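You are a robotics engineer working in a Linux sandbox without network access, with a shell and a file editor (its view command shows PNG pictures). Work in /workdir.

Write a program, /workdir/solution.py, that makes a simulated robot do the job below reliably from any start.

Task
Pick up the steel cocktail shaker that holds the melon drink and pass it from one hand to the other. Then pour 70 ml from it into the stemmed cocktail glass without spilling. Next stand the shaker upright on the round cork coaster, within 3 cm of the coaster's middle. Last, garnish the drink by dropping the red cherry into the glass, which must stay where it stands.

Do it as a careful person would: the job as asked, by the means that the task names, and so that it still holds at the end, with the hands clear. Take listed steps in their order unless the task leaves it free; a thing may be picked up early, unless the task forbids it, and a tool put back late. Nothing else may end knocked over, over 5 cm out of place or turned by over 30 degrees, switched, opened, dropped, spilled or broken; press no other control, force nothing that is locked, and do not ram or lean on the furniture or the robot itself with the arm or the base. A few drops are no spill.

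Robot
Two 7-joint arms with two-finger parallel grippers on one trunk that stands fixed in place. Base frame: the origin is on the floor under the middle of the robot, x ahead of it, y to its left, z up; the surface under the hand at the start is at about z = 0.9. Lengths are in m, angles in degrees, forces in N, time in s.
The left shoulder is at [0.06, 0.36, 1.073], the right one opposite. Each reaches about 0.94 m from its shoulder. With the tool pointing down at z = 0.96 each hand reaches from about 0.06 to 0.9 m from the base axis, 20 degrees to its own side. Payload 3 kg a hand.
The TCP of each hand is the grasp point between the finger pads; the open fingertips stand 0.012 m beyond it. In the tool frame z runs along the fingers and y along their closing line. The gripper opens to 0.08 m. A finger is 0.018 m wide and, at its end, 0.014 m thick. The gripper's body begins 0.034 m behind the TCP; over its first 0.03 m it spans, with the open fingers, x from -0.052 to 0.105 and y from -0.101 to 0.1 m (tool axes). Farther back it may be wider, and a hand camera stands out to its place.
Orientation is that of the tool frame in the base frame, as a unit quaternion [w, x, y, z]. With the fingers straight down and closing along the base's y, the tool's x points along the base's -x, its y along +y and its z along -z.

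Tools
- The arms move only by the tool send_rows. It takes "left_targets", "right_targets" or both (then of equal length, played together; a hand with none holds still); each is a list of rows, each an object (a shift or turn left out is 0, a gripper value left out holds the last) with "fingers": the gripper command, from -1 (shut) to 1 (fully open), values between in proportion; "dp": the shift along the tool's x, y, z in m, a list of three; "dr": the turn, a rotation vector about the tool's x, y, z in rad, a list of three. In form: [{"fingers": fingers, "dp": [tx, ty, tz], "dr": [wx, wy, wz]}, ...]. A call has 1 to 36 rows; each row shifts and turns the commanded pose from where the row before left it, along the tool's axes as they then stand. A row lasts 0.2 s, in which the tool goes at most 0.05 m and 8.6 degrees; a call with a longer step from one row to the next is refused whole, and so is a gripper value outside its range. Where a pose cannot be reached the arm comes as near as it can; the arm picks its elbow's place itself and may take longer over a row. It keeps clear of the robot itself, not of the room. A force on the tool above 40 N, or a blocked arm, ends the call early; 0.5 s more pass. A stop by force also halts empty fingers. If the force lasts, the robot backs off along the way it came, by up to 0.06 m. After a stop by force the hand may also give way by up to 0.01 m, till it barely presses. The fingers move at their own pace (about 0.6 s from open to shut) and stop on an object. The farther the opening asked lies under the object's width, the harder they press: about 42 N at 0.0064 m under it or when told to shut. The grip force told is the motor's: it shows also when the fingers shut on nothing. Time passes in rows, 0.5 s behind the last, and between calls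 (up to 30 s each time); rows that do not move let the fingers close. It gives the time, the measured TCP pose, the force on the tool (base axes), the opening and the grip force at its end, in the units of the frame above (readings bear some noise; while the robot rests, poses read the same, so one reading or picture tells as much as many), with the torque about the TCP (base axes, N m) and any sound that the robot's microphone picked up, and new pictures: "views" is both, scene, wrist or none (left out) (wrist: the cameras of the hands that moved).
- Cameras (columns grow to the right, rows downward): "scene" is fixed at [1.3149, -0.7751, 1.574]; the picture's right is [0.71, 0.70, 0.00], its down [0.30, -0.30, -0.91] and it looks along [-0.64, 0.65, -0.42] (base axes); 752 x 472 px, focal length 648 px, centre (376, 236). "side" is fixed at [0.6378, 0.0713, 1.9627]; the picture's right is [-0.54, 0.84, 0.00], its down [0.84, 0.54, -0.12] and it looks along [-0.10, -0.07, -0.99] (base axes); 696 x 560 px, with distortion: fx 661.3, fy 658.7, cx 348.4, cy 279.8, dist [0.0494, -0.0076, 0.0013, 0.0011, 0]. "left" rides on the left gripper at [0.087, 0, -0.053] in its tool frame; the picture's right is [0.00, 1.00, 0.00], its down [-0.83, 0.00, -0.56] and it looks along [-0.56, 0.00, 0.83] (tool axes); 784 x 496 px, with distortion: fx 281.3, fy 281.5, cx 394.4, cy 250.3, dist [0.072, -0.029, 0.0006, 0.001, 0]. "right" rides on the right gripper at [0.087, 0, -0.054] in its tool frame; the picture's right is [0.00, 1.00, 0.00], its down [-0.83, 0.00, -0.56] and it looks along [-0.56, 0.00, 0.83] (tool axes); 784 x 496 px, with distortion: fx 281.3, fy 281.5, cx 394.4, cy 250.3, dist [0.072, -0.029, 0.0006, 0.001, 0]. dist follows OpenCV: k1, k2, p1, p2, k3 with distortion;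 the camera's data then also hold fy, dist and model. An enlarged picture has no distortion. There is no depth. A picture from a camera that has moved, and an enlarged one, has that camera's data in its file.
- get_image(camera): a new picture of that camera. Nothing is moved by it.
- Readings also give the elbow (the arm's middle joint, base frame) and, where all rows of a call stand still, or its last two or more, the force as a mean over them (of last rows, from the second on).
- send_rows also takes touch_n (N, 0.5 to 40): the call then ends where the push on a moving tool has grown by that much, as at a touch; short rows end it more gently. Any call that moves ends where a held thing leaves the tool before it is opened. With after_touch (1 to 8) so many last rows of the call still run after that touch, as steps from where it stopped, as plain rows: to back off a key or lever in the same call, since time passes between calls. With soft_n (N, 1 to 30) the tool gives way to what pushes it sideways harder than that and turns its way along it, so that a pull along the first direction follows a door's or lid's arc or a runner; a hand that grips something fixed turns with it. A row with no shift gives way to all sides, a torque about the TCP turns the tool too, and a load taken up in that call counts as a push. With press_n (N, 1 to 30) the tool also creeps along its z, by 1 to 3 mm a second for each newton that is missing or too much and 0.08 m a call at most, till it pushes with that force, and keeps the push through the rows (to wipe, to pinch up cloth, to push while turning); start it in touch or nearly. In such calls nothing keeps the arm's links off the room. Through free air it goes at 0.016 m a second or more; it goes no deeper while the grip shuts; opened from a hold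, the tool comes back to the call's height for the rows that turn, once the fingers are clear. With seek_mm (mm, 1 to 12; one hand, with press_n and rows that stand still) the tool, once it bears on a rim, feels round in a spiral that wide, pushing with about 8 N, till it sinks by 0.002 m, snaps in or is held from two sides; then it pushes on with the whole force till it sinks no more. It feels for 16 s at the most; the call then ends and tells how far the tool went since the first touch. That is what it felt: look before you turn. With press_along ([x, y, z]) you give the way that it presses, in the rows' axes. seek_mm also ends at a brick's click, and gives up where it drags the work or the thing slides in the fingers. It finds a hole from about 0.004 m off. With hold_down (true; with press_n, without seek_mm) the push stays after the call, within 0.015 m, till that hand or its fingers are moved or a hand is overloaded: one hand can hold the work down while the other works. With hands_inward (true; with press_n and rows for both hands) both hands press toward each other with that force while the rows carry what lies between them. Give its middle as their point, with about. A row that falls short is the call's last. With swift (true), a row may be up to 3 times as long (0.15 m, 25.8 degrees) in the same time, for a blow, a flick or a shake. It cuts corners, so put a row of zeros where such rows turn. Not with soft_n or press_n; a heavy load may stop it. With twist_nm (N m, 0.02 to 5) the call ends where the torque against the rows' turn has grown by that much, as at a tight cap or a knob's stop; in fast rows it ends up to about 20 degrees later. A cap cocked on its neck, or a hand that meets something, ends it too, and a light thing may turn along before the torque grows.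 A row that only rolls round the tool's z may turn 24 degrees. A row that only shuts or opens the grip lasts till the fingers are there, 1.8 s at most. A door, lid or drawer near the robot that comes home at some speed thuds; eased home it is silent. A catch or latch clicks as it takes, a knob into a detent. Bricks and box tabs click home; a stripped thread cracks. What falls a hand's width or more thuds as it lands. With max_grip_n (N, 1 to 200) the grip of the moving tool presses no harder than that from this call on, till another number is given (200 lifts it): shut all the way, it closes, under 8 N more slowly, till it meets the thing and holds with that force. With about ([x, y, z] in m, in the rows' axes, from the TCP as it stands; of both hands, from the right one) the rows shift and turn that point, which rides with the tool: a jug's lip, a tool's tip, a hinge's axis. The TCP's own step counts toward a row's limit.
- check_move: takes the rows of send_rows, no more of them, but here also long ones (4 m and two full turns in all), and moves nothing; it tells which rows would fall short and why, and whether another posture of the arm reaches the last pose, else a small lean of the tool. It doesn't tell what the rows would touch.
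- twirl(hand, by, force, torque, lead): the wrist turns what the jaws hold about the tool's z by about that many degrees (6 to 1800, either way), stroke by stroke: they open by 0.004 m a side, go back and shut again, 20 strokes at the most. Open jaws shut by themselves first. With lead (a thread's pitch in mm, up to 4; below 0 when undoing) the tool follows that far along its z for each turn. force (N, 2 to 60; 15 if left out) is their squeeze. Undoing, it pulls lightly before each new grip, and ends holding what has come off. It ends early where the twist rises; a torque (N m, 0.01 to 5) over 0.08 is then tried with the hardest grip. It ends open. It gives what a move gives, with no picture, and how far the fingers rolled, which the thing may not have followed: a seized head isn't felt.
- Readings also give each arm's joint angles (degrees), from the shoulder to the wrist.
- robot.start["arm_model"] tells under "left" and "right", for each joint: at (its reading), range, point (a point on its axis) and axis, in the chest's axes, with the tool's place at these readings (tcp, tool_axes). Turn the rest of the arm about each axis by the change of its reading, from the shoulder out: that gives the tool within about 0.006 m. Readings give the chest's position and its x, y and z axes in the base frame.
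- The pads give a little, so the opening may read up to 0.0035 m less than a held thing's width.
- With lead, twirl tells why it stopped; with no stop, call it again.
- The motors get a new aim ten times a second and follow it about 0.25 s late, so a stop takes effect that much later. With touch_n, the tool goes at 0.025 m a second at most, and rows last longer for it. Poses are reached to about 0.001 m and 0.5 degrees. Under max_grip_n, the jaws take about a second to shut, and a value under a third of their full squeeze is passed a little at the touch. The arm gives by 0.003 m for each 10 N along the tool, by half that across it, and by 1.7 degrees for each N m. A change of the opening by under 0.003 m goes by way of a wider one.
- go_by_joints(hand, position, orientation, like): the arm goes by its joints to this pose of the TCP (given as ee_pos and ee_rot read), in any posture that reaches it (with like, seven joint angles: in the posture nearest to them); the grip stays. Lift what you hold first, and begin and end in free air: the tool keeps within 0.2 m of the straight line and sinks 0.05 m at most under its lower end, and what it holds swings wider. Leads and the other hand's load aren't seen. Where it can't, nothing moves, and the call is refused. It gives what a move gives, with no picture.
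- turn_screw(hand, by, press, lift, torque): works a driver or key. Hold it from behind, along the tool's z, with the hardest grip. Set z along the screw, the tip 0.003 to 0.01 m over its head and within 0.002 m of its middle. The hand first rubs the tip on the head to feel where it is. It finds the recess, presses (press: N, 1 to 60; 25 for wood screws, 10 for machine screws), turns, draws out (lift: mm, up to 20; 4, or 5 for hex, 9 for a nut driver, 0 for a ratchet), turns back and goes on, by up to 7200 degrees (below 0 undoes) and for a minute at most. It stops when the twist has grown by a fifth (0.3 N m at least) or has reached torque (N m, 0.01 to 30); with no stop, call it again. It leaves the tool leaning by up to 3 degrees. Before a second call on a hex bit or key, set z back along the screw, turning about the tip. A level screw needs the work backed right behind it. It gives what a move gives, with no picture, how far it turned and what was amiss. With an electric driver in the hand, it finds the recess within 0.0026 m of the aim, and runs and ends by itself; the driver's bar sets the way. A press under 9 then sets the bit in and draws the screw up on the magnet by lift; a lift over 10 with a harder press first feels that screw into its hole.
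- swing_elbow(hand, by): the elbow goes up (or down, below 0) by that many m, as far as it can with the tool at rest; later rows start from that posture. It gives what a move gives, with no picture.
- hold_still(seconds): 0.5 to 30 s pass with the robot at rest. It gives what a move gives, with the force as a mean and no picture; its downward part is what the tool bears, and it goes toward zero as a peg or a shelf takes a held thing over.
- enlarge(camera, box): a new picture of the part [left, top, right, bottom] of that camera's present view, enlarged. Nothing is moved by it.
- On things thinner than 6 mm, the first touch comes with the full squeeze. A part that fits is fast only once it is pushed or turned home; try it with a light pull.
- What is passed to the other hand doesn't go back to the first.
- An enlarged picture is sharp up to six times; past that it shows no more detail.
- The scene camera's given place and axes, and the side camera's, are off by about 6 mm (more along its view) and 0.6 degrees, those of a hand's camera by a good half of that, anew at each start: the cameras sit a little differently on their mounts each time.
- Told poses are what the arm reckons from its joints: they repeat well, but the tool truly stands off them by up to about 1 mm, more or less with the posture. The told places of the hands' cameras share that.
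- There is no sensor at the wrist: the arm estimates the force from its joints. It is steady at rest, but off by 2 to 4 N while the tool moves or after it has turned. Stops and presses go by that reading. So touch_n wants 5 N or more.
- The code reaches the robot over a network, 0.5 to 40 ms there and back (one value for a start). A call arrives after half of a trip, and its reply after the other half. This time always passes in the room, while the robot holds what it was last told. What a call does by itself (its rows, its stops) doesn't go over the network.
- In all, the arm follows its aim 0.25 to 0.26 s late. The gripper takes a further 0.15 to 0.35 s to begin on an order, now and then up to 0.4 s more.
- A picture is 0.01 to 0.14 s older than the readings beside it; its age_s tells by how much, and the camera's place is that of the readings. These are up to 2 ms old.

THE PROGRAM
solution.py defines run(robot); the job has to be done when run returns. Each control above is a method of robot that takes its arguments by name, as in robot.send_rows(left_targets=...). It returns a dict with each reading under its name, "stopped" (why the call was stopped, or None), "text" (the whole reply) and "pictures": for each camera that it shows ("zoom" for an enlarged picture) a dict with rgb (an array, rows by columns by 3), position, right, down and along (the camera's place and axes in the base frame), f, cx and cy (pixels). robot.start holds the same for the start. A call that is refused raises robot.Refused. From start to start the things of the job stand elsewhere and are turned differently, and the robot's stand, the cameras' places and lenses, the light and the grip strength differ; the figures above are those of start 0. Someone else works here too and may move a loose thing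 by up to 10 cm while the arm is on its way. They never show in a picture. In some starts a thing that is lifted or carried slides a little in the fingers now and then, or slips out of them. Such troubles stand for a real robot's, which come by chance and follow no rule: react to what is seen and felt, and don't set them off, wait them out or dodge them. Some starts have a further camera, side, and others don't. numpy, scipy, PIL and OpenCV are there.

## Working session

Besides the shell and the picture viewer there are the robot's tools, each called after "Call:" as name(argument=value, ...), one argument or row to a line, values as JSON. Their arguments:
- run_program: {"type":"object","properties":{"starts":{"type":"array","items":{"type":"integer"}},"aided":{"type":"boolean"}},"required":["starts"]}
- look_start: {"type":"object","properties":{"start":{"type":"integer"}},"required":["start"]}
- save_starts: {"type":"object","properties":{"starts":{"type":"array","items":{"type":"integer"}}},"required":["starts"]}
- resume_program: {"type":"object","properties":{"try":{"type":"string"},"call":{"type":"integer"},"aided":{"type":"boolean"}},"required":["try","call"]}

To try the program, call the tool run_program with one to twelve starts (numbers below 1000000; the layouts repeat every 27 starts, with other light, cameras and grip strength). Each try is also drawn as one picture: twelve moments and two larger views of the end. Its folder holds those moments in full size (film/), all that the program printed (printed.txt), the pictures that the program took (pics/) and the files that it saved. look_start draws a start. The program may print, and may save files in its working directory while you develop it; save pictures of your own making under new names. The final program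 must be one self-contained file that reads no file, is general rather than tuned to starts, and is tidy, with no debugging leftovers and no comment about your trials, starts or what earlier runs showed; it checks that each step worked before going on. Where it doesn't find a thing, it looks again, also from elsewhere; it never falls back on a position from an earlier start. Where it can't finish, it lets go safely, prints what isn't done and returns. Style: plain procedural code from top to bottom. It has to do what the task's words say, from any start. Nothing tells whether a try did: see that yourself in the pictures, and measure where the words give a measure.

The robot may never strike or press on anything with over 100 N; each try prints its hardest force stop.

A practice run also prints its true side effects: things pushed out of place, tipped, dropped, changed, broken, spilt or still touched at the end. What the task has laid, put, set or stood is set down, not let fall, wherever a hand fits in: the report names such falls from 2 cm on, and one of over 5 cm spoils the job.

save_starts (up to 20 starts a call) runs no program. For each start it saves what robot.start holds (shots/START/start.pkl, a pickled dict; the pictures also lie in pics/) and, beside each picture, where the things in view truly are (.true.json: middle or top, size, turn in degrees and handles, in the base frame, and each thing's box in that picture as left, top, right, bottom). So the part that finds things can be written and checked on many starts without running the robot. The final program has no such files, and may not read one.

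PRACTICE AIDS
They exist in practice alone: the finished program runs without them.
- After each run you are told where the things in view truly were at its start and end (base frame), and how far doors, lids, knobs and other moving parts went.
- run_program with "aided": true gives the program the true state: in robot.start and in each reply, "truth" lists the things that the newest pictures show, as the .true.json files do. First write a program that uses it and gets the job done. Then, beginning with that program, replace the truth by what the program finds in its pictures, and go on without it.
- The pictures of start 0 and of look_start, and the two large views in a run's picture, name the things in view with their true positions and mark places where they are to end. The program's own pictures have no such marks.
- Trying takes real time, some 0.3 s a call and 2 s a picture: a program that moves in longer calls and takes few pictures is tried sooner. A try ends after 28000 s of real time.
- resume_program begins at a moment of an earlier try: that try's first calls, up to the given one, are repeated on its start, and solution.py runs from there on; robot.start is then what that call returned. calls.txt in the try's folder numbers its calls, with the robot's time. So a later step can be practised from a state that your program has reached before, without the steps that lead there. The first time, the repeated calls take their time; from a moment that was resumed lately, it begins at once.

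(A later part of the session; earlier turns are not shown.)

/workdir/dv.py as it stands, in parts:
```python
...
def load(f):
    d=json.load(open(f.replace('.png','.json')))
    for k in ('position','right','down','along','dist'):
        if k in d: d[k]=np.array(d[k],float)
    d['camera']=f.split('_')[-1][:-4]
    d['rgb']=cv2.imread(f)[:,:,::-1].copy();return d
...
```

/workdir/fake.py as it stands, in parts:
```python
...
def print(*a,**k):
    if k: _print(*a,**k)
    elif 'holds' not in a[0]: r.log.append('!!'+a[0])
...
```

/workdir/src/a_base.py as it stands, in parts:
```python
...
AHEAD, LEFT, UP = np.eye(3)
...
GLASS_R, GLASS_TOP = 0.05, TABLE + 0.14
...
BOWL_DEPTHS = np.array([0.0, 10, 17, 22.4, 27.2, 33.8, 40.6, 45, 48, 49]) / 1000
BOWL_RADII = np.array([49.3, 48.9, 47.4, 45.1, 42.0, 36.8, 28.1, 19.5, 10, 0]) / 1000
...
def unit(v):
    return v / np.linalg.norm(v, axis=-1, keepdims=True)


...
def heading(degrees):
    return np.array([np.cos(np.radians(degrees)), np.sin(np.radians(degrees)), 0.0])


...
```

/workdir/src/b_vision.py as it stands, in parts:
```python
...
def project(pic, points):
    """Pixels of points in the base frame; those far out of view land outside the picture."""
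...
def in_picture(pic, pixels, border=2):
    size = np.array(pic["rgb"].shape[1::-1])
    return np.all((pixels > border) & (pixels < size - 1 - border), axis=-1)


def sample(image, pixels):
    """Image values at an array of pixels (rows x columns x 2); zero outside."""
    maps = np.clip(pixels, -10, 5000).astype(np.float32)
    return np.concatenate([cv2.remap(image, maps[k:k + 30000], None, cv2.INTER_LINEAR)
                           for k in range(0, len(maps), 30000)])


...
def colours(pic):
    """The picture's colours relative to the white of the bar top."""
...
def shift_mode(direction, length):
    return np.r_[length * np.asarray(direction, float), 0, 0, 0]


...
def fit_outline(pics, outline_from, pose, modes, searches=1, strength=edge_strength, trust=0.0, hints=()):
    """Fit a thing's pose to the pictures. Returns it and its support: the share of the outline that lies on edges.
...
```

Call:
run_program(
  starts=[224,225,226,227,228,229,230,231,232,233,234,235],
)

```text
start 224: the program ran to its end; ended at 211 s after 146 calls; force stops 0; side effects: none; picture: runs/034_start224/film.png
truly, at the start (base frame, m): right cocktail shaker middle [0.611, 0.046, 0.979], turned -90.0 degrees; cocktail glass middle [0.658, -0.164, 0.97], turned 50.0 degrees; coaster middle [0.738, -0.429, 0.903], turned 95.0 degrees; cocktail cherry middle [0.58, -0.038, 0.91], turned -109.0 degrees; right cocktail shaker lid middle [0.632, 0.09, 1.099], turned to 102.1 degrees (shut 0.0, open 104.0); right cocktail shaker strainer middle [0.626, 0.009, 1.105], turned to 102.0 degrees (shut 0.0, open 104.0)
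truly, at the end (base frame, m): right cocktail shaker middle [0.728, -0.426, 0.985], turned 111.0 degrees; cocktail glass middle [0.658, -0.164, 0.97], turned 50.0 degrees; coaster middle [0.739, -0.429, 0.903], turned 95.0 degrees; right cocktail shaker lid middle [0.724, -0.474, 1.105], turned to 100.4 degrees (shut 0.0, open 104.0); lane drive switch middle [0.563, -0.75, 0.915], turned to 90.0 degrees (shut 0.0, open 90.0); right cocktail shaker strainer middle [0.7, -0.397, 1.111], turned to 102.7 degrees (shut 0.0, open 104.0); lime wedge middle [0.66, -0.477, 0.909], turned -90.0 degrees
truly, parts that move: right cocktail shaker lid turns from 0 (shut) to 104 (open) degrees: 102.1 at the start, 100.1 to 103.2 on the way, 100.4 at the end; right cocktail shaker strainer turns from 0 (shut) to 104 (open) degrees: 102 at the start, 101.9 to 102.7 on the way, 102.7 at the end; fourth lane button slides from 0 (shut) to 3 (open) mm: -0 at the start, -0 to -0 on the way, -0 at the end; third lane button slides from 0 (shut) to 3 (open) mm: -0 at the start, -0 to -0 on the way, -0 at the end; fifth lane button slides from 0 (shut) to 3 (open) mm: -0 at the start, -0 to -0 on the way, -0 at the end; lane drive switch turns from 0 (shut) to 90 (open) degrees: 90 at the start, 90 to 90 on the way, 90 at the end; sixth lane button slides from 0 (shut) to 3 (open) mm: -0 at the start, -0 to -0 on the way, -0 at the end
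The glass holds 69 ml.

start 225: the program ran to its end; ended at 219 s after 155 calls; force stops 0; side effects: none; picture: runs/034_start225/film.png
truly, at the start (base frame, m): right cocktail shaker middle [0.67, 0.298, 0.979], turned -90.0 degrees; cocktail glass middle [0.764, -0.015, 0.97], turned 133.0 degrees; coaster middle [0.65, -0.257, 0.903], turned 52.0 degrees; cocktail cherry middle [0.598, 0.155, 0.91], turned -57.0 degrees; right cocktail shaker strainer middle [0.685, 0.261, 1.105], turned to 102.0 degrees (shut 0.0, open 104.0); right cocktail shaker lid middle [0.691, 0.342, 1.099], turned to 102.1 degrees (shut 0.0, open 104.0)
truly, at the end (base frame, m): right cocktail shaker middle [0.642, -0.259, 0.985], turned 120.0 degrees; cocktail glass middle [0.764, -0.015, 0.97], turned 133.0 degrees; coaster middle [0.65, -0.257, 0.903], turned 52.0 degrees; right cocktail shaker lid middle [0.646, -0.306, 1.105], turned to 99.6 degrees (shut 0.0, open 104.0); right cocktail shaker strainer middle [0.609, -0.234, 1.111], turned to 103.0 degrees (shut 0.0, open 104.0); third lane button middle [0.92, 0.189, 0.9], slid to -0.0 (shut 0.0, open 0.003); lime wedge middle [0.744, -0.4, 0.909], turned -90.0 degrees
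truly, parts that move: right cocktail shaker strainer turns from 0 (shut) to 104 (open) degrees: 102 at the start, 102 to 103 on the way, 103 at the end; right cocktail shaker lid turns from 0 (shut) to 104 (open) degrees: 102.1 at the start, 99.3 to 102.9 on the way, 99.6 at the end; third lane button slides from 0 (shut) to 3 (open) mm: -0 at the start, -0 to -0 on the way, -0 at the end; second lane button slides from 0 (shut) to 3 (open) mm: -0 at the start, -0 to -0 on the way, -0 at the end; fourth lane button slides from 0 (shut) to 3 (open) mm: -0 at the start, -0 to -0 on the way, -0 at the end; fifth lane button slides from 0 (shut) to 3 (open) mm: -0 at the start, -0 to -0 on the way, -0 at the end; lane drive switch turns from 0 (shut) to 90 (open) degrees: 90 at the start, 90 to 90 on the way, 90 at the end
The glass holds 70 ml.

start 226: the program ran to its end; ended at 214 s after 150 calls; force stops 0; side effects: none; picture: runs/034_start226/film.png
truly, at the start (base frame, m): right cocktail shaker middle [0.752, 0.144, 0.979], turned -90.0 degrees; cocktail glass middle [0.69, -0.016, 0.97], turned 97.0 degrees; coaster middle [0.681, -0.212, 0.903], turned -53.0 degrees; cocktail cherry middle [0.554, 0.201, 0.91], turned 160.0 degrees; right cocktail shaker lid middle [0.773, 0.188, 1.099], turned to 102.1 degrees (shut 0.0, open 104.0); right cocktail shaker strainer middle [0.767, 0.107, 1.105], turned to 102.0 degrees (shut 0.0, open 104.0)
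truly, at the end (base frame, m): right cocktail shaker middle [0.671, -0.215, 0.985], turned 120.0 degrees; cocktail glass middle [0.69, -0.016, 0.97], turned 97.0 degrees; coaster middle [0.682, -0.212, 0.903], turned -53.0 degrees; right cocktail shaker lid middle [0.675, -0.263, 1.105], turned to 100.0 degrees (shut 0.0, open 104.0); right cocktail shaker strainer middle [0.639, -0.19, 1.111], turned to 102.6 degrees (shut 0.0, open 104.0); lime wedge middle [0.71, -0.32, 0.909], turned -90.0 degrees; third lane button middle [0.92, 0.189, 0.9], slid to -0.0 (shut 0.0, open 0.003)
truly, parts that move: right cocktail shaker lid turns from 0 (shut) to 104 (open) degrees: 102.1 at the start, 99.7 to 102.8 on the way, 100 at the end; right cocktail shaker strainer turns from 0 (shut) to 104 (open) degrees: 102 at the start, 102 to 102.6 on the way, 102.6 at the end; third lane button slides from 0 (shut) to 3 (open) mm: -0 at the start, -0 to -0 on the way, -0 at the end; fourth lane button slides from 0 (shut) to 3 (open) mm: -0 at the start, -0 to -0 on the way, -0 at the end; second lane button slides from 0 (shut) to 3 (open) mm: -0 at the start, -0 to -0 on the way, -0 at the end; fifth lane button slides from 0 (shut) to 3 (open) mm: -0 at the start, -0 to -0 on the way, -0 at the end
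The glass holds 70 ml.

start 227: the program ran to its end; ended at 215 s after 150 calls; force stops 0; side effects: none; picture: runs/034_start227/film.png
truly, at the start (base frame, m): right cocktail shaker middle [0.625, 0.366, 0.979], turned -90.0 degrees; cocktail glass middle [0.586, -0.007, 0.97], turned 14.0 degrees; coaster middle [0.725, -0.129, 0.903], turned -22.0 degrees; cocktail cherry middle [0.499, 0.107, 0.91], turned 13.0 degrees; right cocktail shaker strainer middle [0.64, 0.329, 1.105], turned to 102.0 degrees (shut 0.0, open 104.0); right cocktail shaker lid middle [0.646, 0.41, 1.099], turned to 102.1 degrees (shut 0.0, open 104.0)
truly, at the end (base frame, m): right cocktail shaker middle [0.719, -0.131, 0.985], turned 130.0 degrees; cocktail glass middle [0.586, -0.007, 0.97], turned 14.0 degrees; coaster middle [0.725, -0.129, 0.903], turned -22.0 degrees; cocktail cherry middle [0.589, 0.006, 1.002], turned 30.0 degrees; right cocktail shaker strainer middle [0.683, -0.113, 1.111], turned to 102.7 degrees (shut 0.0, open 104.0); right cocktail shaker lid middle [0.731, -0.177, 1.105], turned to 99.8 degrees (shut 0.0, open 104.0); lime wedge middle [0.66, -0.267, 0.909], turned -90.0 degrees; fifth lane button middle [0.909, -0.296, 0.9], slid to -0.0 (shut 0.0, open 0.003); fourth lane button middle [0.876, -0.004, 0.9], slid to -0.0 (shut 0.0, open 0.003)
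truly, parts that move: right cocktail shaker strainer turns from 0 (shut) to 104 (open) degrees: 102 at the start, 102 to 102.7 on the way, 102.7 at the end; right cocktail shaker lid turns from 0 (shut) to 104 (open) degrees: 102.1 at the start, 99.5 to 102.9 on the way, 99.8 at the end; third lane button slides from 0 (shut) to 3 (open) mm: -0 at the start, -0 to -0 on the way, -0 at the end; second lane button slides from 0 (shut) to 3 (open) mm: -0 at the start, -0 to -0 on the way, -0 at the end; fourth lane button slides from 0 (shut) to 3 (open) mm: -0 at the start, -0 to -0 on the way, -0 at the end; fifth lane button slides from 0 (shut) to 3 (open) mm: -0 at the start, -0 to -0 on the way, -0 at the end; lane drive switch turns from 0 (shut) to 90 (open) degrees: 90 at the start, 90 to 90 on the way, 90 at the end
The glass holds 70 ml.

start 228: the program ran to its end; ended at 215 s after 150 calls; force stops 0; side effects: none; picture: runs/034_start228/film.png
truly, at the start (base frame, m): right cocktail shaker middle [0.651, 0.231, 0.979], turned -90.0 degrees; cocktail glass middle [0.672, -0.102, 0.97], turned -82.0 degrees; coaster middle [0.609, -0.306, 0.903], turned 111.0 degrees; cocktail cherry middle [0.638, 0.121, 0.91], turned 90.0 degrees; right cocktail shaker strainer middle [0.666, 0.194, 1.105], turned to 102.0 degrees (shut 0.0, open 104.0); right cocktail shaker lid middle [0.672, 0.275, 1.099], turned to 102.1 degrees (shut 0.0, open 104.0)
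truly, at the end (base frame, m): right cocktail shaker middle [0.6, -0.306, 0.985], turned 130.0 degrees; cocktail glass middle [0.672, -0.102, 0.97], turned -82.0 degrees; coaster middle [0.609, -0.306, 0.903], turned 111.0 degrees; cocktail cherry middle [0.659, -0.105, 1.004], turned 67.0 degrees; right cocktail shaker lid middle [0.613, -0.352, 1.105], turned to 99.7 degrees (shut 0.0, open 104.0); right cocktail shaker strainer middle [0.564, -0.288, 1.111], turned to 102.7 degrees (shut 0.0, open 104.0); lane drive switch middle [0.612, -0.7, 0.915], turned to 90.0 degrees (shut 0.0, open 90.0); lime wedge middle [0.71, -0.401, 0.909], turned -90.0 degrees
truly, parts that move: right cocktail shaker strainer turns from 0 (shut) to 104 (open) degrees: 102 at the start, 102 to 102.7 on the way, 102.7 at the end; right cocktail shaker lid turns from 0 (shut) to 104 (open) degrees: 102.1 at the start, 99.5 to 102.9 on the way, 99.7 at the end; third lane button slides from 0 (shut) to 3 (open) mm: -0 at the start, -0 to -0 on the way, -0 at the end; fourth lane button slides from 0 (shut) to 3 (open) mm: -0 at the start, -0 to -0 on the way, -0 at the end; second lane button slides from 0 (shut) to 3 (open) mm: -0 at the start, -0 to -0 on the way, -0 at the end; fifth lane button slides from 0 (shut) to 3 (open) mm: -0 at the start, -0 to -0 on the way, -0 at the end; lane drive switch turns from 0 (shut) to 90 (open) degrees: 90 at the start, 90 to 90 on the way, 90 at the end
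The glass holds 70 ml.

start 229: the program ran to its end; ended at 226 s after 156 calls; force stops 0; side effects: none; picture: runs/034_start229/film.png
truly, at the start (base frame, m): right cocktail shaker middle [0.799, 0.344, 0.979], turned -90.0 degrees; cocktail glass middle [0.79, 0.214, 0.97], turned -134.0 degrees; coaster middle [0.685, 0.073, 0.903], turned 173.0 degrees; cocktail cherry middle [0.669, 0.32, 0.91], turned 38.0 degrees; right cocktail shaker strainer middle [0.814, 0.307, 1.105], turned to 102.0 degrees (shut 0.0, open 104.0); right cocktail shaker lid middle [0.82, 0.388, 1.099], turned to 102.1 degrees (shut 0.0, open 104.0)
truly, at the end (base frame, m): right cocktail shaker middle [0.682, 0.069, 0.985], turned 150.0 degrees; cocktail glass middle [0.79, 0.214, 0.97], turned -134.0 degrees; coaster middle [0.686, 0.074, 0.903], turned 173.0 degrees; right cocktail shaker lid middle [0.709, 0.03, 1.105], turned to 99.4 degrees (shut 0.0, open 104.0); right cocktail shaker strainer middle [0.641, 0.074, 1.111], turned to 103.1 degrees (shut 0.0, open 104.0); lime wedge middle [0.76, -0.11, 0.909], turned -90.0 degrees; third lane button middle [0.97, 0.289, 0.9], slid to -0.0 (shut 0.0, open 0.003); second lane button middle [0.992, 0.584, 0.9], slid to -0.0 (shut 0.0, open 0.003)
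truly, parts that move: right cocktail shaker strainer turns from 0 (shut) to 104 (open) degrees: 102 at the start, 102 to 103.1 on the way, 103.1 at the end; right cocktail shaker lid turns from 0 (shut) to 104 (open) degrees: 102.1 at the start, 99 to 102.7 on the way, 99.4 at the end; third lane button slides from 0 (shut) to 3 (open) mm: -0 at the start, -0 to -0 on the way, -0 at the end; second lane button slides from 0 (shut) to 3 (open) mm: -0 at the start, -0 to -0 on the way, -0 at the end; fourth lane button slides from 0 (shut) to 3 (open) mm: -0 at the start, -0 to -0 on the way, -0 at the end
The glass holds 69 ml.

start 230: the program ran to its end; ended at 230 s after 150 calls; force stops 0; side effects: none; picture: runs/034_start230/film.png
truly, at the start (base frame, m): right cocktail shaker middle [0.669, 0.567, 0.979], turned -90.0 degrees; cocktail glass middle [0.778, 0.171, 0.97], turned 2.0 degrees; coaster middle [0.606, -0.111, 0.903], turned -147.0 degrees; cocktail cherry middle [0.698, 0.208, 0.91], turned -128.0 degrees; right cocktail shaker strainer middle [0.684, 0.53, 1.105], turned to 102.0 degrees (shut 0.0, open 104.0); right cocktail shaker lid middle [0.69, 0.611, 1.099], turned to 102.1 degrees (shut 0.0, open 104.0)
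truly, at the end (base frame, m): right cocktail shaker middle [0.599, -0.113, 0.985], turned 130.0 degrees; cocktail glass middle [0.778, 0.171, 0.97], turned 2.0 degrees; coaster middle [0.607, -0.111, 0.903], turned -147.0 degrees; right cocktail shaker lid middle [0.611, -0.159, 1.105], turned to 100.4 degrees (shut 0.0, open 104.0); right cocktail shaker strainer middle [0.563, -0.094, 1.111], turned to 102.5 degrees (shut 0.0, open 104.0); third lane button middle [0.92, 0.239, 0.9], slid to -0.0 (shut 0.0, open 0.003); lime wedge middle [0.71, -0.18, 0.909], turned -90.0 degrees; second lane button middle [0.942, 0.534, 0.9], slid to -0.0 (shut 0.0, open 0.003)
truly, parts that move: right cocktail shaker strainer turns from 0 (shut) to 104 (open) degrees: 102 at the start, 101.9 to 102.5 on the way, 102.5 at the end; right cocktail shaker lid turns from 0 (shut) to 104 (open) degrees: 102.1 at the start, 100 to 103.2 on the way, 100.4 at the end; second lane button slides from 0 (shut) to 3 (open) mm: -0 at the start, -0 to -0 on the way, -0 at the end; third lane button slides from 0 (shut) to 3 (open) mm: -0 at the start, -0 to -0 on the way, -0 at the end; first lane button slides from 0 (shut) to 3 (open) mm: -0 at the start, -0 to -0 on the way, -0 at the end; fourth lane button slides from 0 (shut) to 3 (open) mm: -0 at the start, -0 to -0 on the way, -0 at the end; fifth lane button slides from 0 (shut) to 3 (open) mm: -0 at the start, -0 to -0 on the way, -0 at the end
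The glass holds 70 ml.

start 231: the program ran to its end; ended at 217 s after 151 calls; force stops 0; side effects: none; picture: runs/034_start231/film.png
truly, at the start (base frame, m): right cocktail shaker middle [0.599, 0.417, 0.979], turned -90.0 degrees; cocktail glass middle [0.723, 0.208, 0.97], turned 157.0 degrees; coaster middle [0.601, 0.024, 0.903], turned -164.0 degrees; cocktail cherry middle [0.655, 0.346, 0.91], turned 164.0 degrees; right cocktail shaker lid middle [0.62, 0.461, 1.099], turned to 102.1 degrees (shut 0.0, open 104.0); right cocktail shaker strainer middle [0.614, 0.38, 1.105], turned to 102.0 degrees (shut 0.0, open 104.0)
truly, at the end (base frame, m): right cocktail shaker middle [0.598, 0.016, 0.985], turned 150.0 degrees; cocktail glass middle [0.723, 0.208, 0.97], turned 157.0 degrees; coaster middle [0.601, 0.024, 0.903], turned -164.0 degrees; right cocktail shaker lid middle [0.625, -0.023, 1.105], turned to 100.2 degrees (shut 0.0, open 104.0); right cocktail shaker strainer middle [0.558, 0.021, 1.111], turned to 102.9 degrees (shut 0.0, open 104.0); lime wedge middle [0.71, -0.212, 0.909], turned -90.0 degrees; third lane button middle [0.92, 0.239, 0.9], slid to -0.0 (shut 0.0, open 0.003); second lane button middle [0.942, 0.534, 0.9], slid to -0.0 (shut 0.0, open 0.003)
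truly, parts that move: right cocktail shaker lid turns from 0 (shut) to 104 (open) degrees: 102.1 at the start, 99.9 to 103.2 on the way, 100.2 at the end; right cocktail shaker strainer turns from 0 (shut) to 104 (open) degrees: 102 at the start, 102 to 102.9 on the way, 102.9 at the end; second lane button slides from 0 (shut) to 3 (open) mm: -0 at the start, -0 to -0 on the way, -0 at the end; third lane button slides from 0 (shut) to 3 (open) mm: -0 at the start, -0 to -0 on the way, -0 at the end; fourth lane button slides from 0 (shut) to 3 (open) mm: -0 at the start, -0 to -0 on the way, -0 at the end
The glass holds 69 ml.

start 232: the program ran to its end; ended at 222 s after 152 calls; force stops 0; side effects: none; picture: runs/034_start232/film.png
truly, at the start (base frame, m): right cocktail shaker middle [0.54, 0.286, 0.979], turned -90.0 degrees; cocktail glass middle [0.715, 0.078, 0.97], turned -153.0 degrees; coaster middle [0.703, -0.159, 0.903], turned -56.0 degrees; cocktail cherry middle [0.511, 0.183, 0.91], turned -115.0 degrees; right cocktail shaker lid middle [0.561, 0.33, 1.099], turned to 102.1 degrees (shut 0.0, open 104.0); right cocktail shaker strainer middle [0.555, 0.249, 1.105], turned to 102.0 degrees (shut 0.0, open 104.0)
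truly, at the end (base frame, m): right cocktail shaker middle [0.694, -0.162, 0.985], turned 130.0 degrees; cocktail glass middle [0.715, 0.078, 0.97], turned -153.0 degrees; coaster middle [0.703, -0.159, 0.903], turned -57.0 degrees; right cocktail shaker lid middle [0.705, -0.208, 1.105], turned to 99.8 degrees (shut 0.0, open 104.0); lime wedge middle [0.66, -0.289, 0.909], turned -90.0 degrees; right cocktail shaker strainer middle [0.658, -0.143, 1.111], turned to 102.6 degrees (shut 0.0, open 104.0); fifth lane button middle [0.909, -0.346, 0.9], slid to -0.0 (shut 0.0, open 0.003)
truly, parts that move: right cocktail shaker lid turns from 0 (shut) to 104 (open) degrees: 102.1 at the start, 99.5 to 102.8 on the way, 99.8 at the end; right cocktail shaker strainer turns from 0 (shut) to 104 (open) degrees: 102 at the start, 101.9 to 102.6 on the way, 102.6 at the end; third lane button slides from 0 (shut) to 3 (open) mm: -0 at the start, -0 to -0 on the way, -0 at the end; fourth lane button slides from 0 (shut) to 3 (open) mm: -0 at the start, -0 to -0 on the way, -0 at the end; fifth lane button slides from 0 (shut) to 3 (open) mm: -0 at the start, -0 to -0 on the way, -0 at the end; lane drive switch turns from 0 (shut) to 90 (open) degrees: 90 at the start, 90 to 90 on the way, 90 at the end
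The glass holds 69 ml.

start 233: the program ran to its end; ended at 226 s after 158 calls; force stops 0; side effects: none; picture: runs/034_start233/film.png
truly, at the start (base frame, m): right cocktail shaker middle [0.708, 0.364, 0.979], turned -90.0 degrees; cocktail glass middle [0.851, -0.001, 0.97], turned -2.0 degrees; coaster middle [0.665, -0.111, 0.903], turned 107.0 degrees; cocktail cherry middle [0.711, 0.101, 0.91], turned 89.0 degrees; right cocktail shaker strainer middle [0.723, 0.327, 1.105], turned to 102.0 degrees (shut 0.0, open 104.0); right cocktail shaker lid middle [0.729, 0.408, 1.099], turned to 102.1 degrees (shut 0.0, open 104.0)
truly, at the end (base frame, m): right cocktail shaker middle [0.663, -0.112, 0.985], turned 130.0 degrees; cocktail glass middle [0.851, -0.001, 0.97], turned -2.0 degrees; coaster middle [0.665, -0.111, 0.903], turned 107.0 degrees; cocktail cherry middle [0.858, 0.005, 1.003], turned -168.0 degrees; right cocktail shaker lid middle [0.675, -0.158, 1.105], turned to 99.6 degrees (shut 0.0, open 104.0); right cocktail shaker strainer middle [0.626, -0.094, 1.111], turned to 102.8 degrees (shut 0.0, open 104.0); lime wedge middle [0.76, -0.286, 0.909], turned -90.0 degrees; third lane button middle [0.97, 0.239, 0.9], slid to -0.0 (shut 0.0, open 0.003); lane drive switch middle [0.663, -0.7, 0.915], turned to 90.0 degrees (shut 0.0, open 90.0)
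truly, parts that move: right cocktail shaker strainer turns from 0 (shut) to 104 (open) degrees: 102 at the start, 102 to 102.8 on the way, 102.8 at the end; right cocktail shaker lid turns from 0 (shut) to 104 (open) degrees: 102.1 at the start, 99.3 to 102.9 on the way, 99.6 at the end; third lane button slides from 0 (shut) to 3 (open) mm: -0 at the start, -0 to -0 on the way, -0 at the end; second lane button slides from 0 (shut) to 3 (open) mm: -0 at the start, -0 to -0 on the way, -0 at the end; fourth lane button slides from 0 (shut) to 3 (open) mm: -0 at the start, -0 to -0 on the way, -0 at the end; fifth lane button slides from 0 (shut) to 3 (open) mm: -0 at the start, -0 to -0 on the way, -0 at the end; lane drive switch turns from 0 (shut) to 90 (open) degrees: 90 at the start, 90 to 90 on the way, 90 at the end
The glass holds 71 ml.

start 234: the program ran to its end; ended at 219 s after 150 calls; force stops 0; side effects: none; picture: runs/034_start234/film.png
truly, at the start (base frame, m): right cocktail shaker middle [0.767, 0.507, 0.979], turned -90.0 degrees; cocktail glass middle [0.71, 0.203, 0.97], turned -139.0 degrees; coaster middle [0.747, 0.011, 0.903], turned -93.0 degrees; cocktail cherry middle [0.642, 0.333, 0.91], turned -4.0 degrees; right cocktail shaker strainer middle [0.782, 0.47, 1.105], turned to 102.0 degrees (shut 0.0, open 104.0); right cocktail shaker lid middle [0.788, 0.551, 1.099], turned to 102.1 degrees (shut 0.0, open 104.0); lime wedge middle [0.71, -0.16, 0.909], turned -90.0 degrees
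truly, at the end (base frame, m): right cocktail shaker middle [0.743, 0.004, 0.985], turned 140.0 degrees; cocktail glass middle [0.71, 0.203, 0.97], turned -139.0 degrees; coaster middle [0.748, 0.011, 0.903], turned -93.0 degrees; cocktail cherry middle [0.72, 0.211, 1.002], turned -6.0 degrees; right cocktail shaker lid middle [0.764, -0.04, 1.105], turned to 100.5 degrees (shut 0.0, open 104.0); lime wedge middle [0.71, -0.16, 0.909], turned -90.0 degrees; right cocktail shaker strainer middle [0.705, 0.016, 1.111], turned to 102.5 degrees (shut 0.0, open 104.0); third lane button middle [0.92, 0.239, 0.9], slid to -0.0 (shut 0.0, open 0.003); fifth lane button middle [0.959, -0.346, 0.9], slid to -0.0 (shut 0.0, open 0.003); second lane button middle [0.942, 0.534, 0.9], slid to -0.0 (shut 0.0, open 0.003)
truly, parts that move: right cocktail shaker strainer turns from 0 (shut) to 104 (open) degrees: 102 at the start, 101.8 to 102.5 on the way, 102.5 at the end; right cocktail shaker lid turns from 0 (shut) to 104 (open) degrees: 102.1 at the start, 100.2 to 103.6 on the way, 100.5 at the end; second lane button slides from 0 (shut) to 3 (open) mm: -0 at the start, -0 to -0 on the way, -0 at the end; third lane button slides from 0 (shut) to 3 (open) mm: -0 at the start, -0 to -0 on the way, -0 at the end; first lane button slides from 0 (shut) to 3 (open) mm: -0 at the start, -0 to -0 on the way, -0 at the end; fourth lane button slides from 0 (shut) to 3 (open) mm: -0 at the start, -0 to -0 on the way, -0 at the end; fifth lane button slides from 0 (shut) to 3 (open) mm: -0 at the start, -0 to -0 on the way, -0 at the end
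The glass holds 70 ml.

start 235: the program ran to its end; ended at 223 s after 151 calls; force stops 0; side effects: none; picture: runs/034_start235/film.png
truly, at the start (base frame, m): right cocktail shaker middle [0.717, 0.474, 0.979], turned -90.0 degrees; cocktail glass middle [0.748, 0.018, 0.97], turned -2.0 degrees; coaster middle [0.795, -0.247, 0.903], turned 19.0 degrees; cocktail cherry middle [0.603, 0.228, 0.91], turned -49.0 degrees; right cocktail shaker strainer middle [0.732, 0.437, 1.105], turned to 102.0 degrees (shut 0.0, open 104.0); right cocktail shaker lid middle [0.738, 0.518, 1.099], turned to 102.1 degrees (shut 0.0, open 104.0)
truly, at the end (base frame, m): right cocktail shaker middle [0.786, -0.248, 0.985], turned 121.0 degrees; cocktail glass middle [0.748, 0.018, 0.97], turned -2.0 degrees; coaster middle [0.795, -0.247, 0.903], turned 19.0 degrees; right cocktail shaker lid middle [0.79, -0.296, 1.105], turned to 100.9 degrees (shut 0.0, open 104.0); right cocktail shaker strainer middle [0.753, -0.223, 1.111], turned to 103.1 degrees (shut 0.0, open 104.0); lane drive switch middle [0.612, -0.65, 0.915], turned to 90.0 degrees (shut 0.0, open 90.0); lime wedge middle [0.677, -0.3, 0.909], turned -90.0 degrees; third lane button middle [0.92, 0.289, 0.9], slid to -0.0 (shut 0.0, open 0.003)
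truly, parts that move: right cocktail shaker strainer turns from 0 (shut) to 104 (open) degrees: 102 at the start, 102 to 103.1 on the way, 103.1 at the end; right cocktail shaker lid turns from 0 (shut) to 104 (open) degrees: 102.1 at the start, 100.6 to 103.9 on the way, 100.9 at the end; second lane button slides from 0 (shut) to 3 (open) mm: -0 at the start, -0 to -0 on the way, -0 at the end; third lane button slides from 0 (shut) to 3 (open) mm: -0 at the start, -0 to -0 on the way, -0 at the end; fourth lane button slides from 0 (shut) to 3 (open) mm: -0 at the start, -0 to -0 on the way, -0 at the end; fifth lane button slides from 0 (shut) to 3 (open) mm: -0 at the start, -0 to -0 on the way, -0 at the end; lane drive switch turns from 0 (shut) to 90 (open) degrees: 90 at the start, 90 to 90 on the way, 90 at the end; sixth lane button slides from 0 (shut) to 3 (open) mm: -0 at the start, -0 to -0 on the way, -0 at the end
The glass holds 69 ml.
```

```bash
cd /workdir; cat endcrop.py; python3 endcrop.py tmp/e.png 034_start224:0.658,-0.164 034_start225:0.764,-0.015 034_start226:0.69,-0.016 034_start229:0.79,0.214 034_start230:0.778,0.171 034_start231:0.723,0.208 034_start232:0.715,0.078 034_start235:0.748,0.018 034_start227:0.586,-0.007; python3 -c "
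import cv2;print(cv2.imread('tmp/e.png').shape)"
```

```text
exec(open('dv.py').read())
# usage: endcrop.py OUT run:x,y ...
rows=[]
for a in sys.argv[2:]:
    d,xy=a.split(':');g=np.array([*map(float,xy.split(',')),1.015])
    fs=sorted(glob.glob(f'runs/{d}/pics/*.png'),key=lambda f:int(os.path.basename(f).split('_')[0]))
    tiles=[]
    for f in fs[-5:]:
        pic=load(f);m=project(pic,g);h=pic['f']*0.07/np.linalg.norm(g-pic['position'])
        M=np.array([[80/h,0,80-m[0]*80/h],[0,80/h,80-m[1]*80/h]])
        t=cv2.warpAffine(pic['rgb'][:,:,::-1],M,(160,160),flags=cv2.INTER_CUBIC)
        cv2.putText(t,d.split('start')[1]+' '+os.path.basename(f)[:-4],(2,12),0,0.4,(255,0,0),1);tiles.append(t)
    rows.append(np.hstack(tiles))
if len(rows)>6:
    if len(rows)%2: rows.append(rows[0]*0)
    rows=[np.hstack(rows[i:i+2]) for i in range(0,len(rows),2)]
cv2.imwrite(sys.argv[1],np.vstack(rows))
(800, 1600, 3)
```

View /workdir/tmp/e.png

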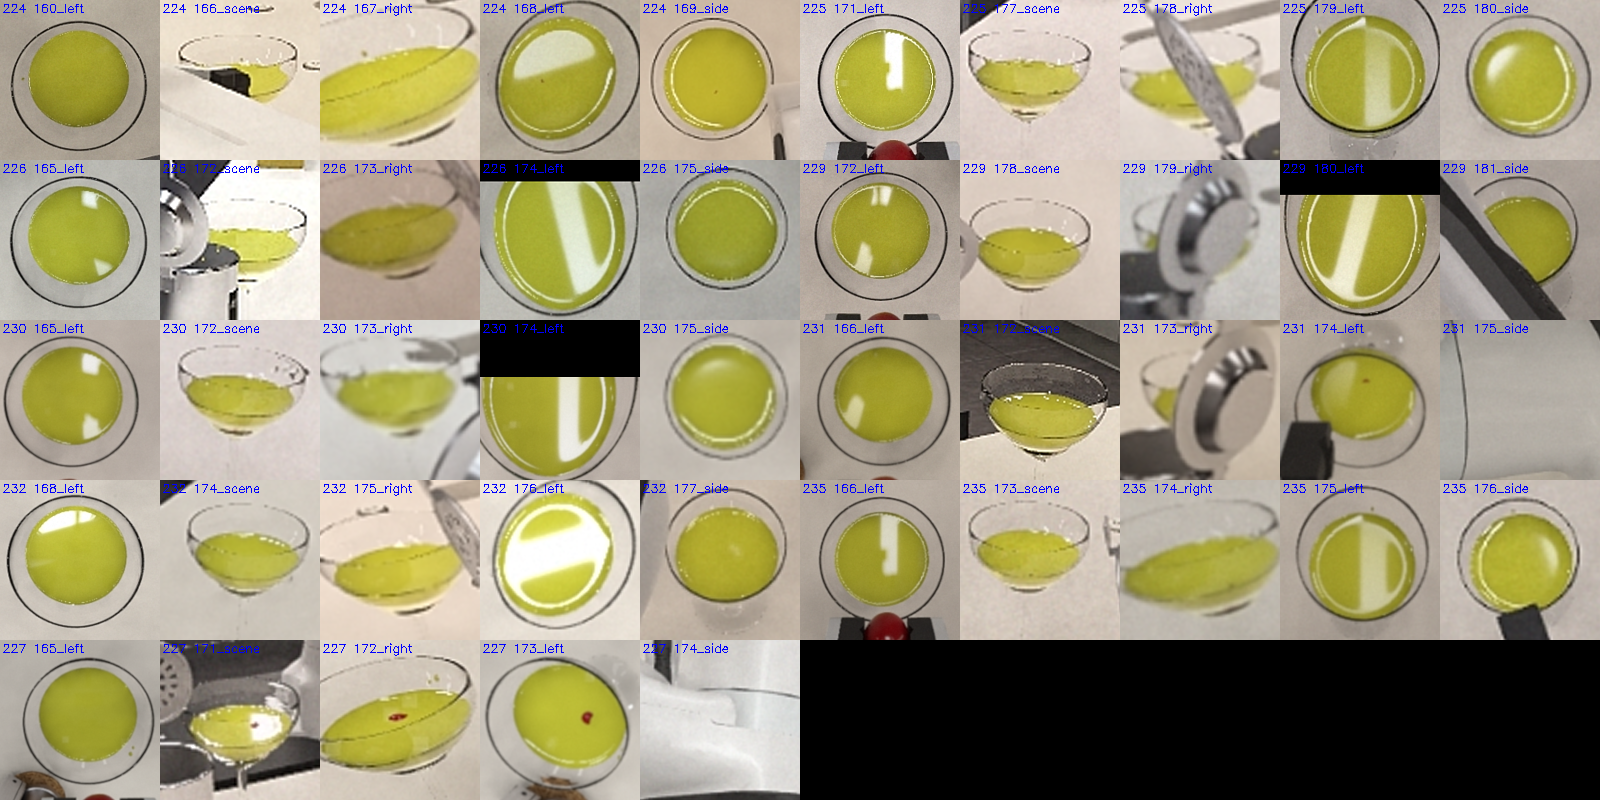

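```bash
cd /workdir; cat src/f_meter.py
```

```text
def box_around(pic, point, reach):
    """The part of a picture that shows what lies within reach of a point."""
    middle, half = project(pic, point), pic["f"] * reach / np.linalg.norm(point - pic["position"])
    corners = np.r_[middle - [half, 0.8 * half], middle + [half, 0.8 * half]]
    return np.clip(corners, 0, pic["rgb"].shape[1::-1] * 2).astype(int).tolist()


def drink_in_glass(w, box):
    """The drink in the glass in ml, from how high it stands on the bowl's far wall in a close-up."""
    pic = corrected(w, "left", w.robot.enlarge(camera="left", box=box)["pictures"]["zoom"])
    modes = [shift_mode(axis, 0.004) for axis in np.eye(3)]
    (rim, _), support = fit_outline([pic], glass_outline, w.things["glass"], modes, strength=line_strength)
    if support < 0.5 or apart(rim, w.things["glass"][0]) > 0.012:
        raise Setback("the glass is no longer where the drink falls")
    depths = np.arange(0.004, BOWL_DEPTHS[-1], 0.0001)
    radii = np.interp(depths, BOWL_DEPTHS, BOWL_RADII)
    far = bearing(rim - pic["position"])
    wall = np.array([rim + radii[:, None] * heading(far + side) - depths[:, None] * UP for side in range(-60, 61, 2)])
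    red, green, blue = np.moveaxis(sample(colours(pic), project(pic, wall)), -1, 0)
    wet = np.clip(((2 * green - red - blue) / (green + 0.1) - 0.2) / 0.3, 0, 1).mean(axis=0)
    slices = np.pi * radii ** 2 * 0.0001 * 1e6
    rise = np.maximum(np.diff(wet, prepend=wet[0]), 0) * (depths < 0.042)
    jumps = np.convolve(rise, np.ones(11), "same")
    if jumps.max() < 0.25:  # no level line: little drink, or a choppy one
        return float(wet @ slices)
    under = np.cumsum(slices[::-1])[::-1]
    return float(np.convolve(rise * under, np.ones(11), "same")[jumps.argmax()] / jumps.max())


def settled_drink(w, box):
    """The drink in the glass in ml. It stands too high while it is stirred up, so near the mark give it time."""
    reading = drink_in_glass(w, box)
    if reading < POUR_ML - 20:
        return reading
    w.now = w.robot.hold_still(seconds=2.5)
    return drink_in_glass(w, box)
```

```bash
cd /workdir; cat > level_rise.py <<'E'
from dv import *
def ml(f,g):
    pic=load(f);(rim,_),sup=fit_outline([pic],glass_outline,(np.array([*g,GLASS_TOP]),np.eye(3)),[shift_mode(a,0.004) for a in np.eye(3)],strength=line_strength)
    depths=np.arange(0.004,0.049,0.0001);radii=np.interp(depths,BOWL_DEPTHS,BOWL_RADII);under=np.cumsum((np.pi*radii**2*100)[::-1])[::-1]
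    out=[]
    for a in range(0,360,4):
        px=project(pic,rim+radii[:,None]*heading(a)-depths[:,None]*UP)
        view=unit(rim-pic['position'])
        if not in_picture(pic,px,2).all() or view@heading(a)<-0.15: continue
        r,gr,b=sample(colours(pic),px).T;y=(2*gr-r-b)/(gr+0.1)
        top=y[:330].max()
        if top>0.3 and y[40:90].max()<0.2: out.append(under[np.argmax(y>(top+np.median(y[40:90]))/2)])
    return np.median(out) if out and sup>0.4 else np.nan
for a in sys.argv[1:]:
    d,xy=a.split(':');g=[*map(float,xy.split(','))]
    fs=sorted(glob.glob(f'runs/{d}/pics/*.png'));before=fs[-5];hand=before.split('_')[-1]
    after=[f for f in fs[-4:] if f.endswith(hand)][0]
    x,y=ml(before,g),ml(after,g);print(d,'before %.1f after %.1f rise %.1f'%(x,y,y-x))
E
python3 level_rise.py 034_start224:0.658,-0.164 034_start225:0.764,-0.015 034_start226:0.69,-0.016 034_start227:0.586,-0.007 034_start228:0.672,-0.102 034_start229:0.79,0.214 034_start230:0.778,0.171 034_start231:0.723,0.208 034_start232:0.715,0.078 034_start233:0.851,-0.001 034_start234:0.71,0.203 034_start235:0.748,0.018
```

```text
Traceback (most recent call last):
  File "/workdir/level_rise.py", line 18, in <module>
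    x,y=ml(before,g),ml(after,g);print(d,'before %.1f after %.1f rise %.1f'%(x,y,y-x))
        ~~^^^^^^^^^^
  File "/workdir/level_rise.py", line 10, in ml
    r,gr,b=sample(colours(pic),px).T;y=(2*gr-r-b)/(gr+0.1)
           ~~~~~~^^^^^^^^^^^^^^^^^
  File "/workdir/src/b_vision.py", line 38, in sample
    return np.concatenate([cv2.remap(image, maps[k:k + 30000], None, cv2.INTER_LINEAR)
                           ~~~~~~~~~^^^^^^^^^^^^^^^^^^^^^^^^^^^^^^^^^^^^^^^^^^^^^^^^^^
cv2.error: OpenCV(4.12.0) /io/opencv/modules/imgproc/src/imgwarp.cpp:1821: error: (-215:Assertion failed) ((map1.type() == CV_32FC2 || map1.type() == CV_16SC2) && map2.empty()) || (map1.type() == CV_32FC1 && map2.type() == CV_32FC1) in function 'remap'
```

```bash
cd /workdir; sed -i 's/r,gr,b=sample(colours(pic),px).T/r,gr,b=sample(colours(pic),px[None])[0].T/' level_rise.py; python3 level_rise.py 034_start224:0.658,-0.164 034_start225:0.764,-0.015 034_start226:0.69,-0.016 034_start227:0.586,-0.007 034_start228:0.672,-0.102 034_start229:0.79,0.214 034_start230:0.778,0.171 034_start231:0.723,0.208 034_start232:0.715,0.078 034_start233:0.851,-0.001 034_start234:0.71,0.203 034_start235:0.748,0.018
```

```text
034_start224 before 69.8 after 80.6 rise 10.8
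034_start225 before 73.2 after 82.7 rise 9.5
034_start226 before 72.1 after 82.4 rise 10.3
034_start227 before 70.3 after 78.8 rise 8.5
034_start228 before 72.1 after 80.9 rise 8.8
034_start229 before 70.9 after 80.3 rise 9.4
034_start230 before 72.6 after 82.7 rise 10.1
034_start231 before 68.1 after 74.4 rise 6.3
034_start232 before 70.9 after 83.9 rise 13.0
034_start233 before 73.2 after 82.7 rise 9.5
034_start234 before 70.9 after 80.3 rise 9.4
034_start235 before 69.2 after 77.3 rise 8.1
```

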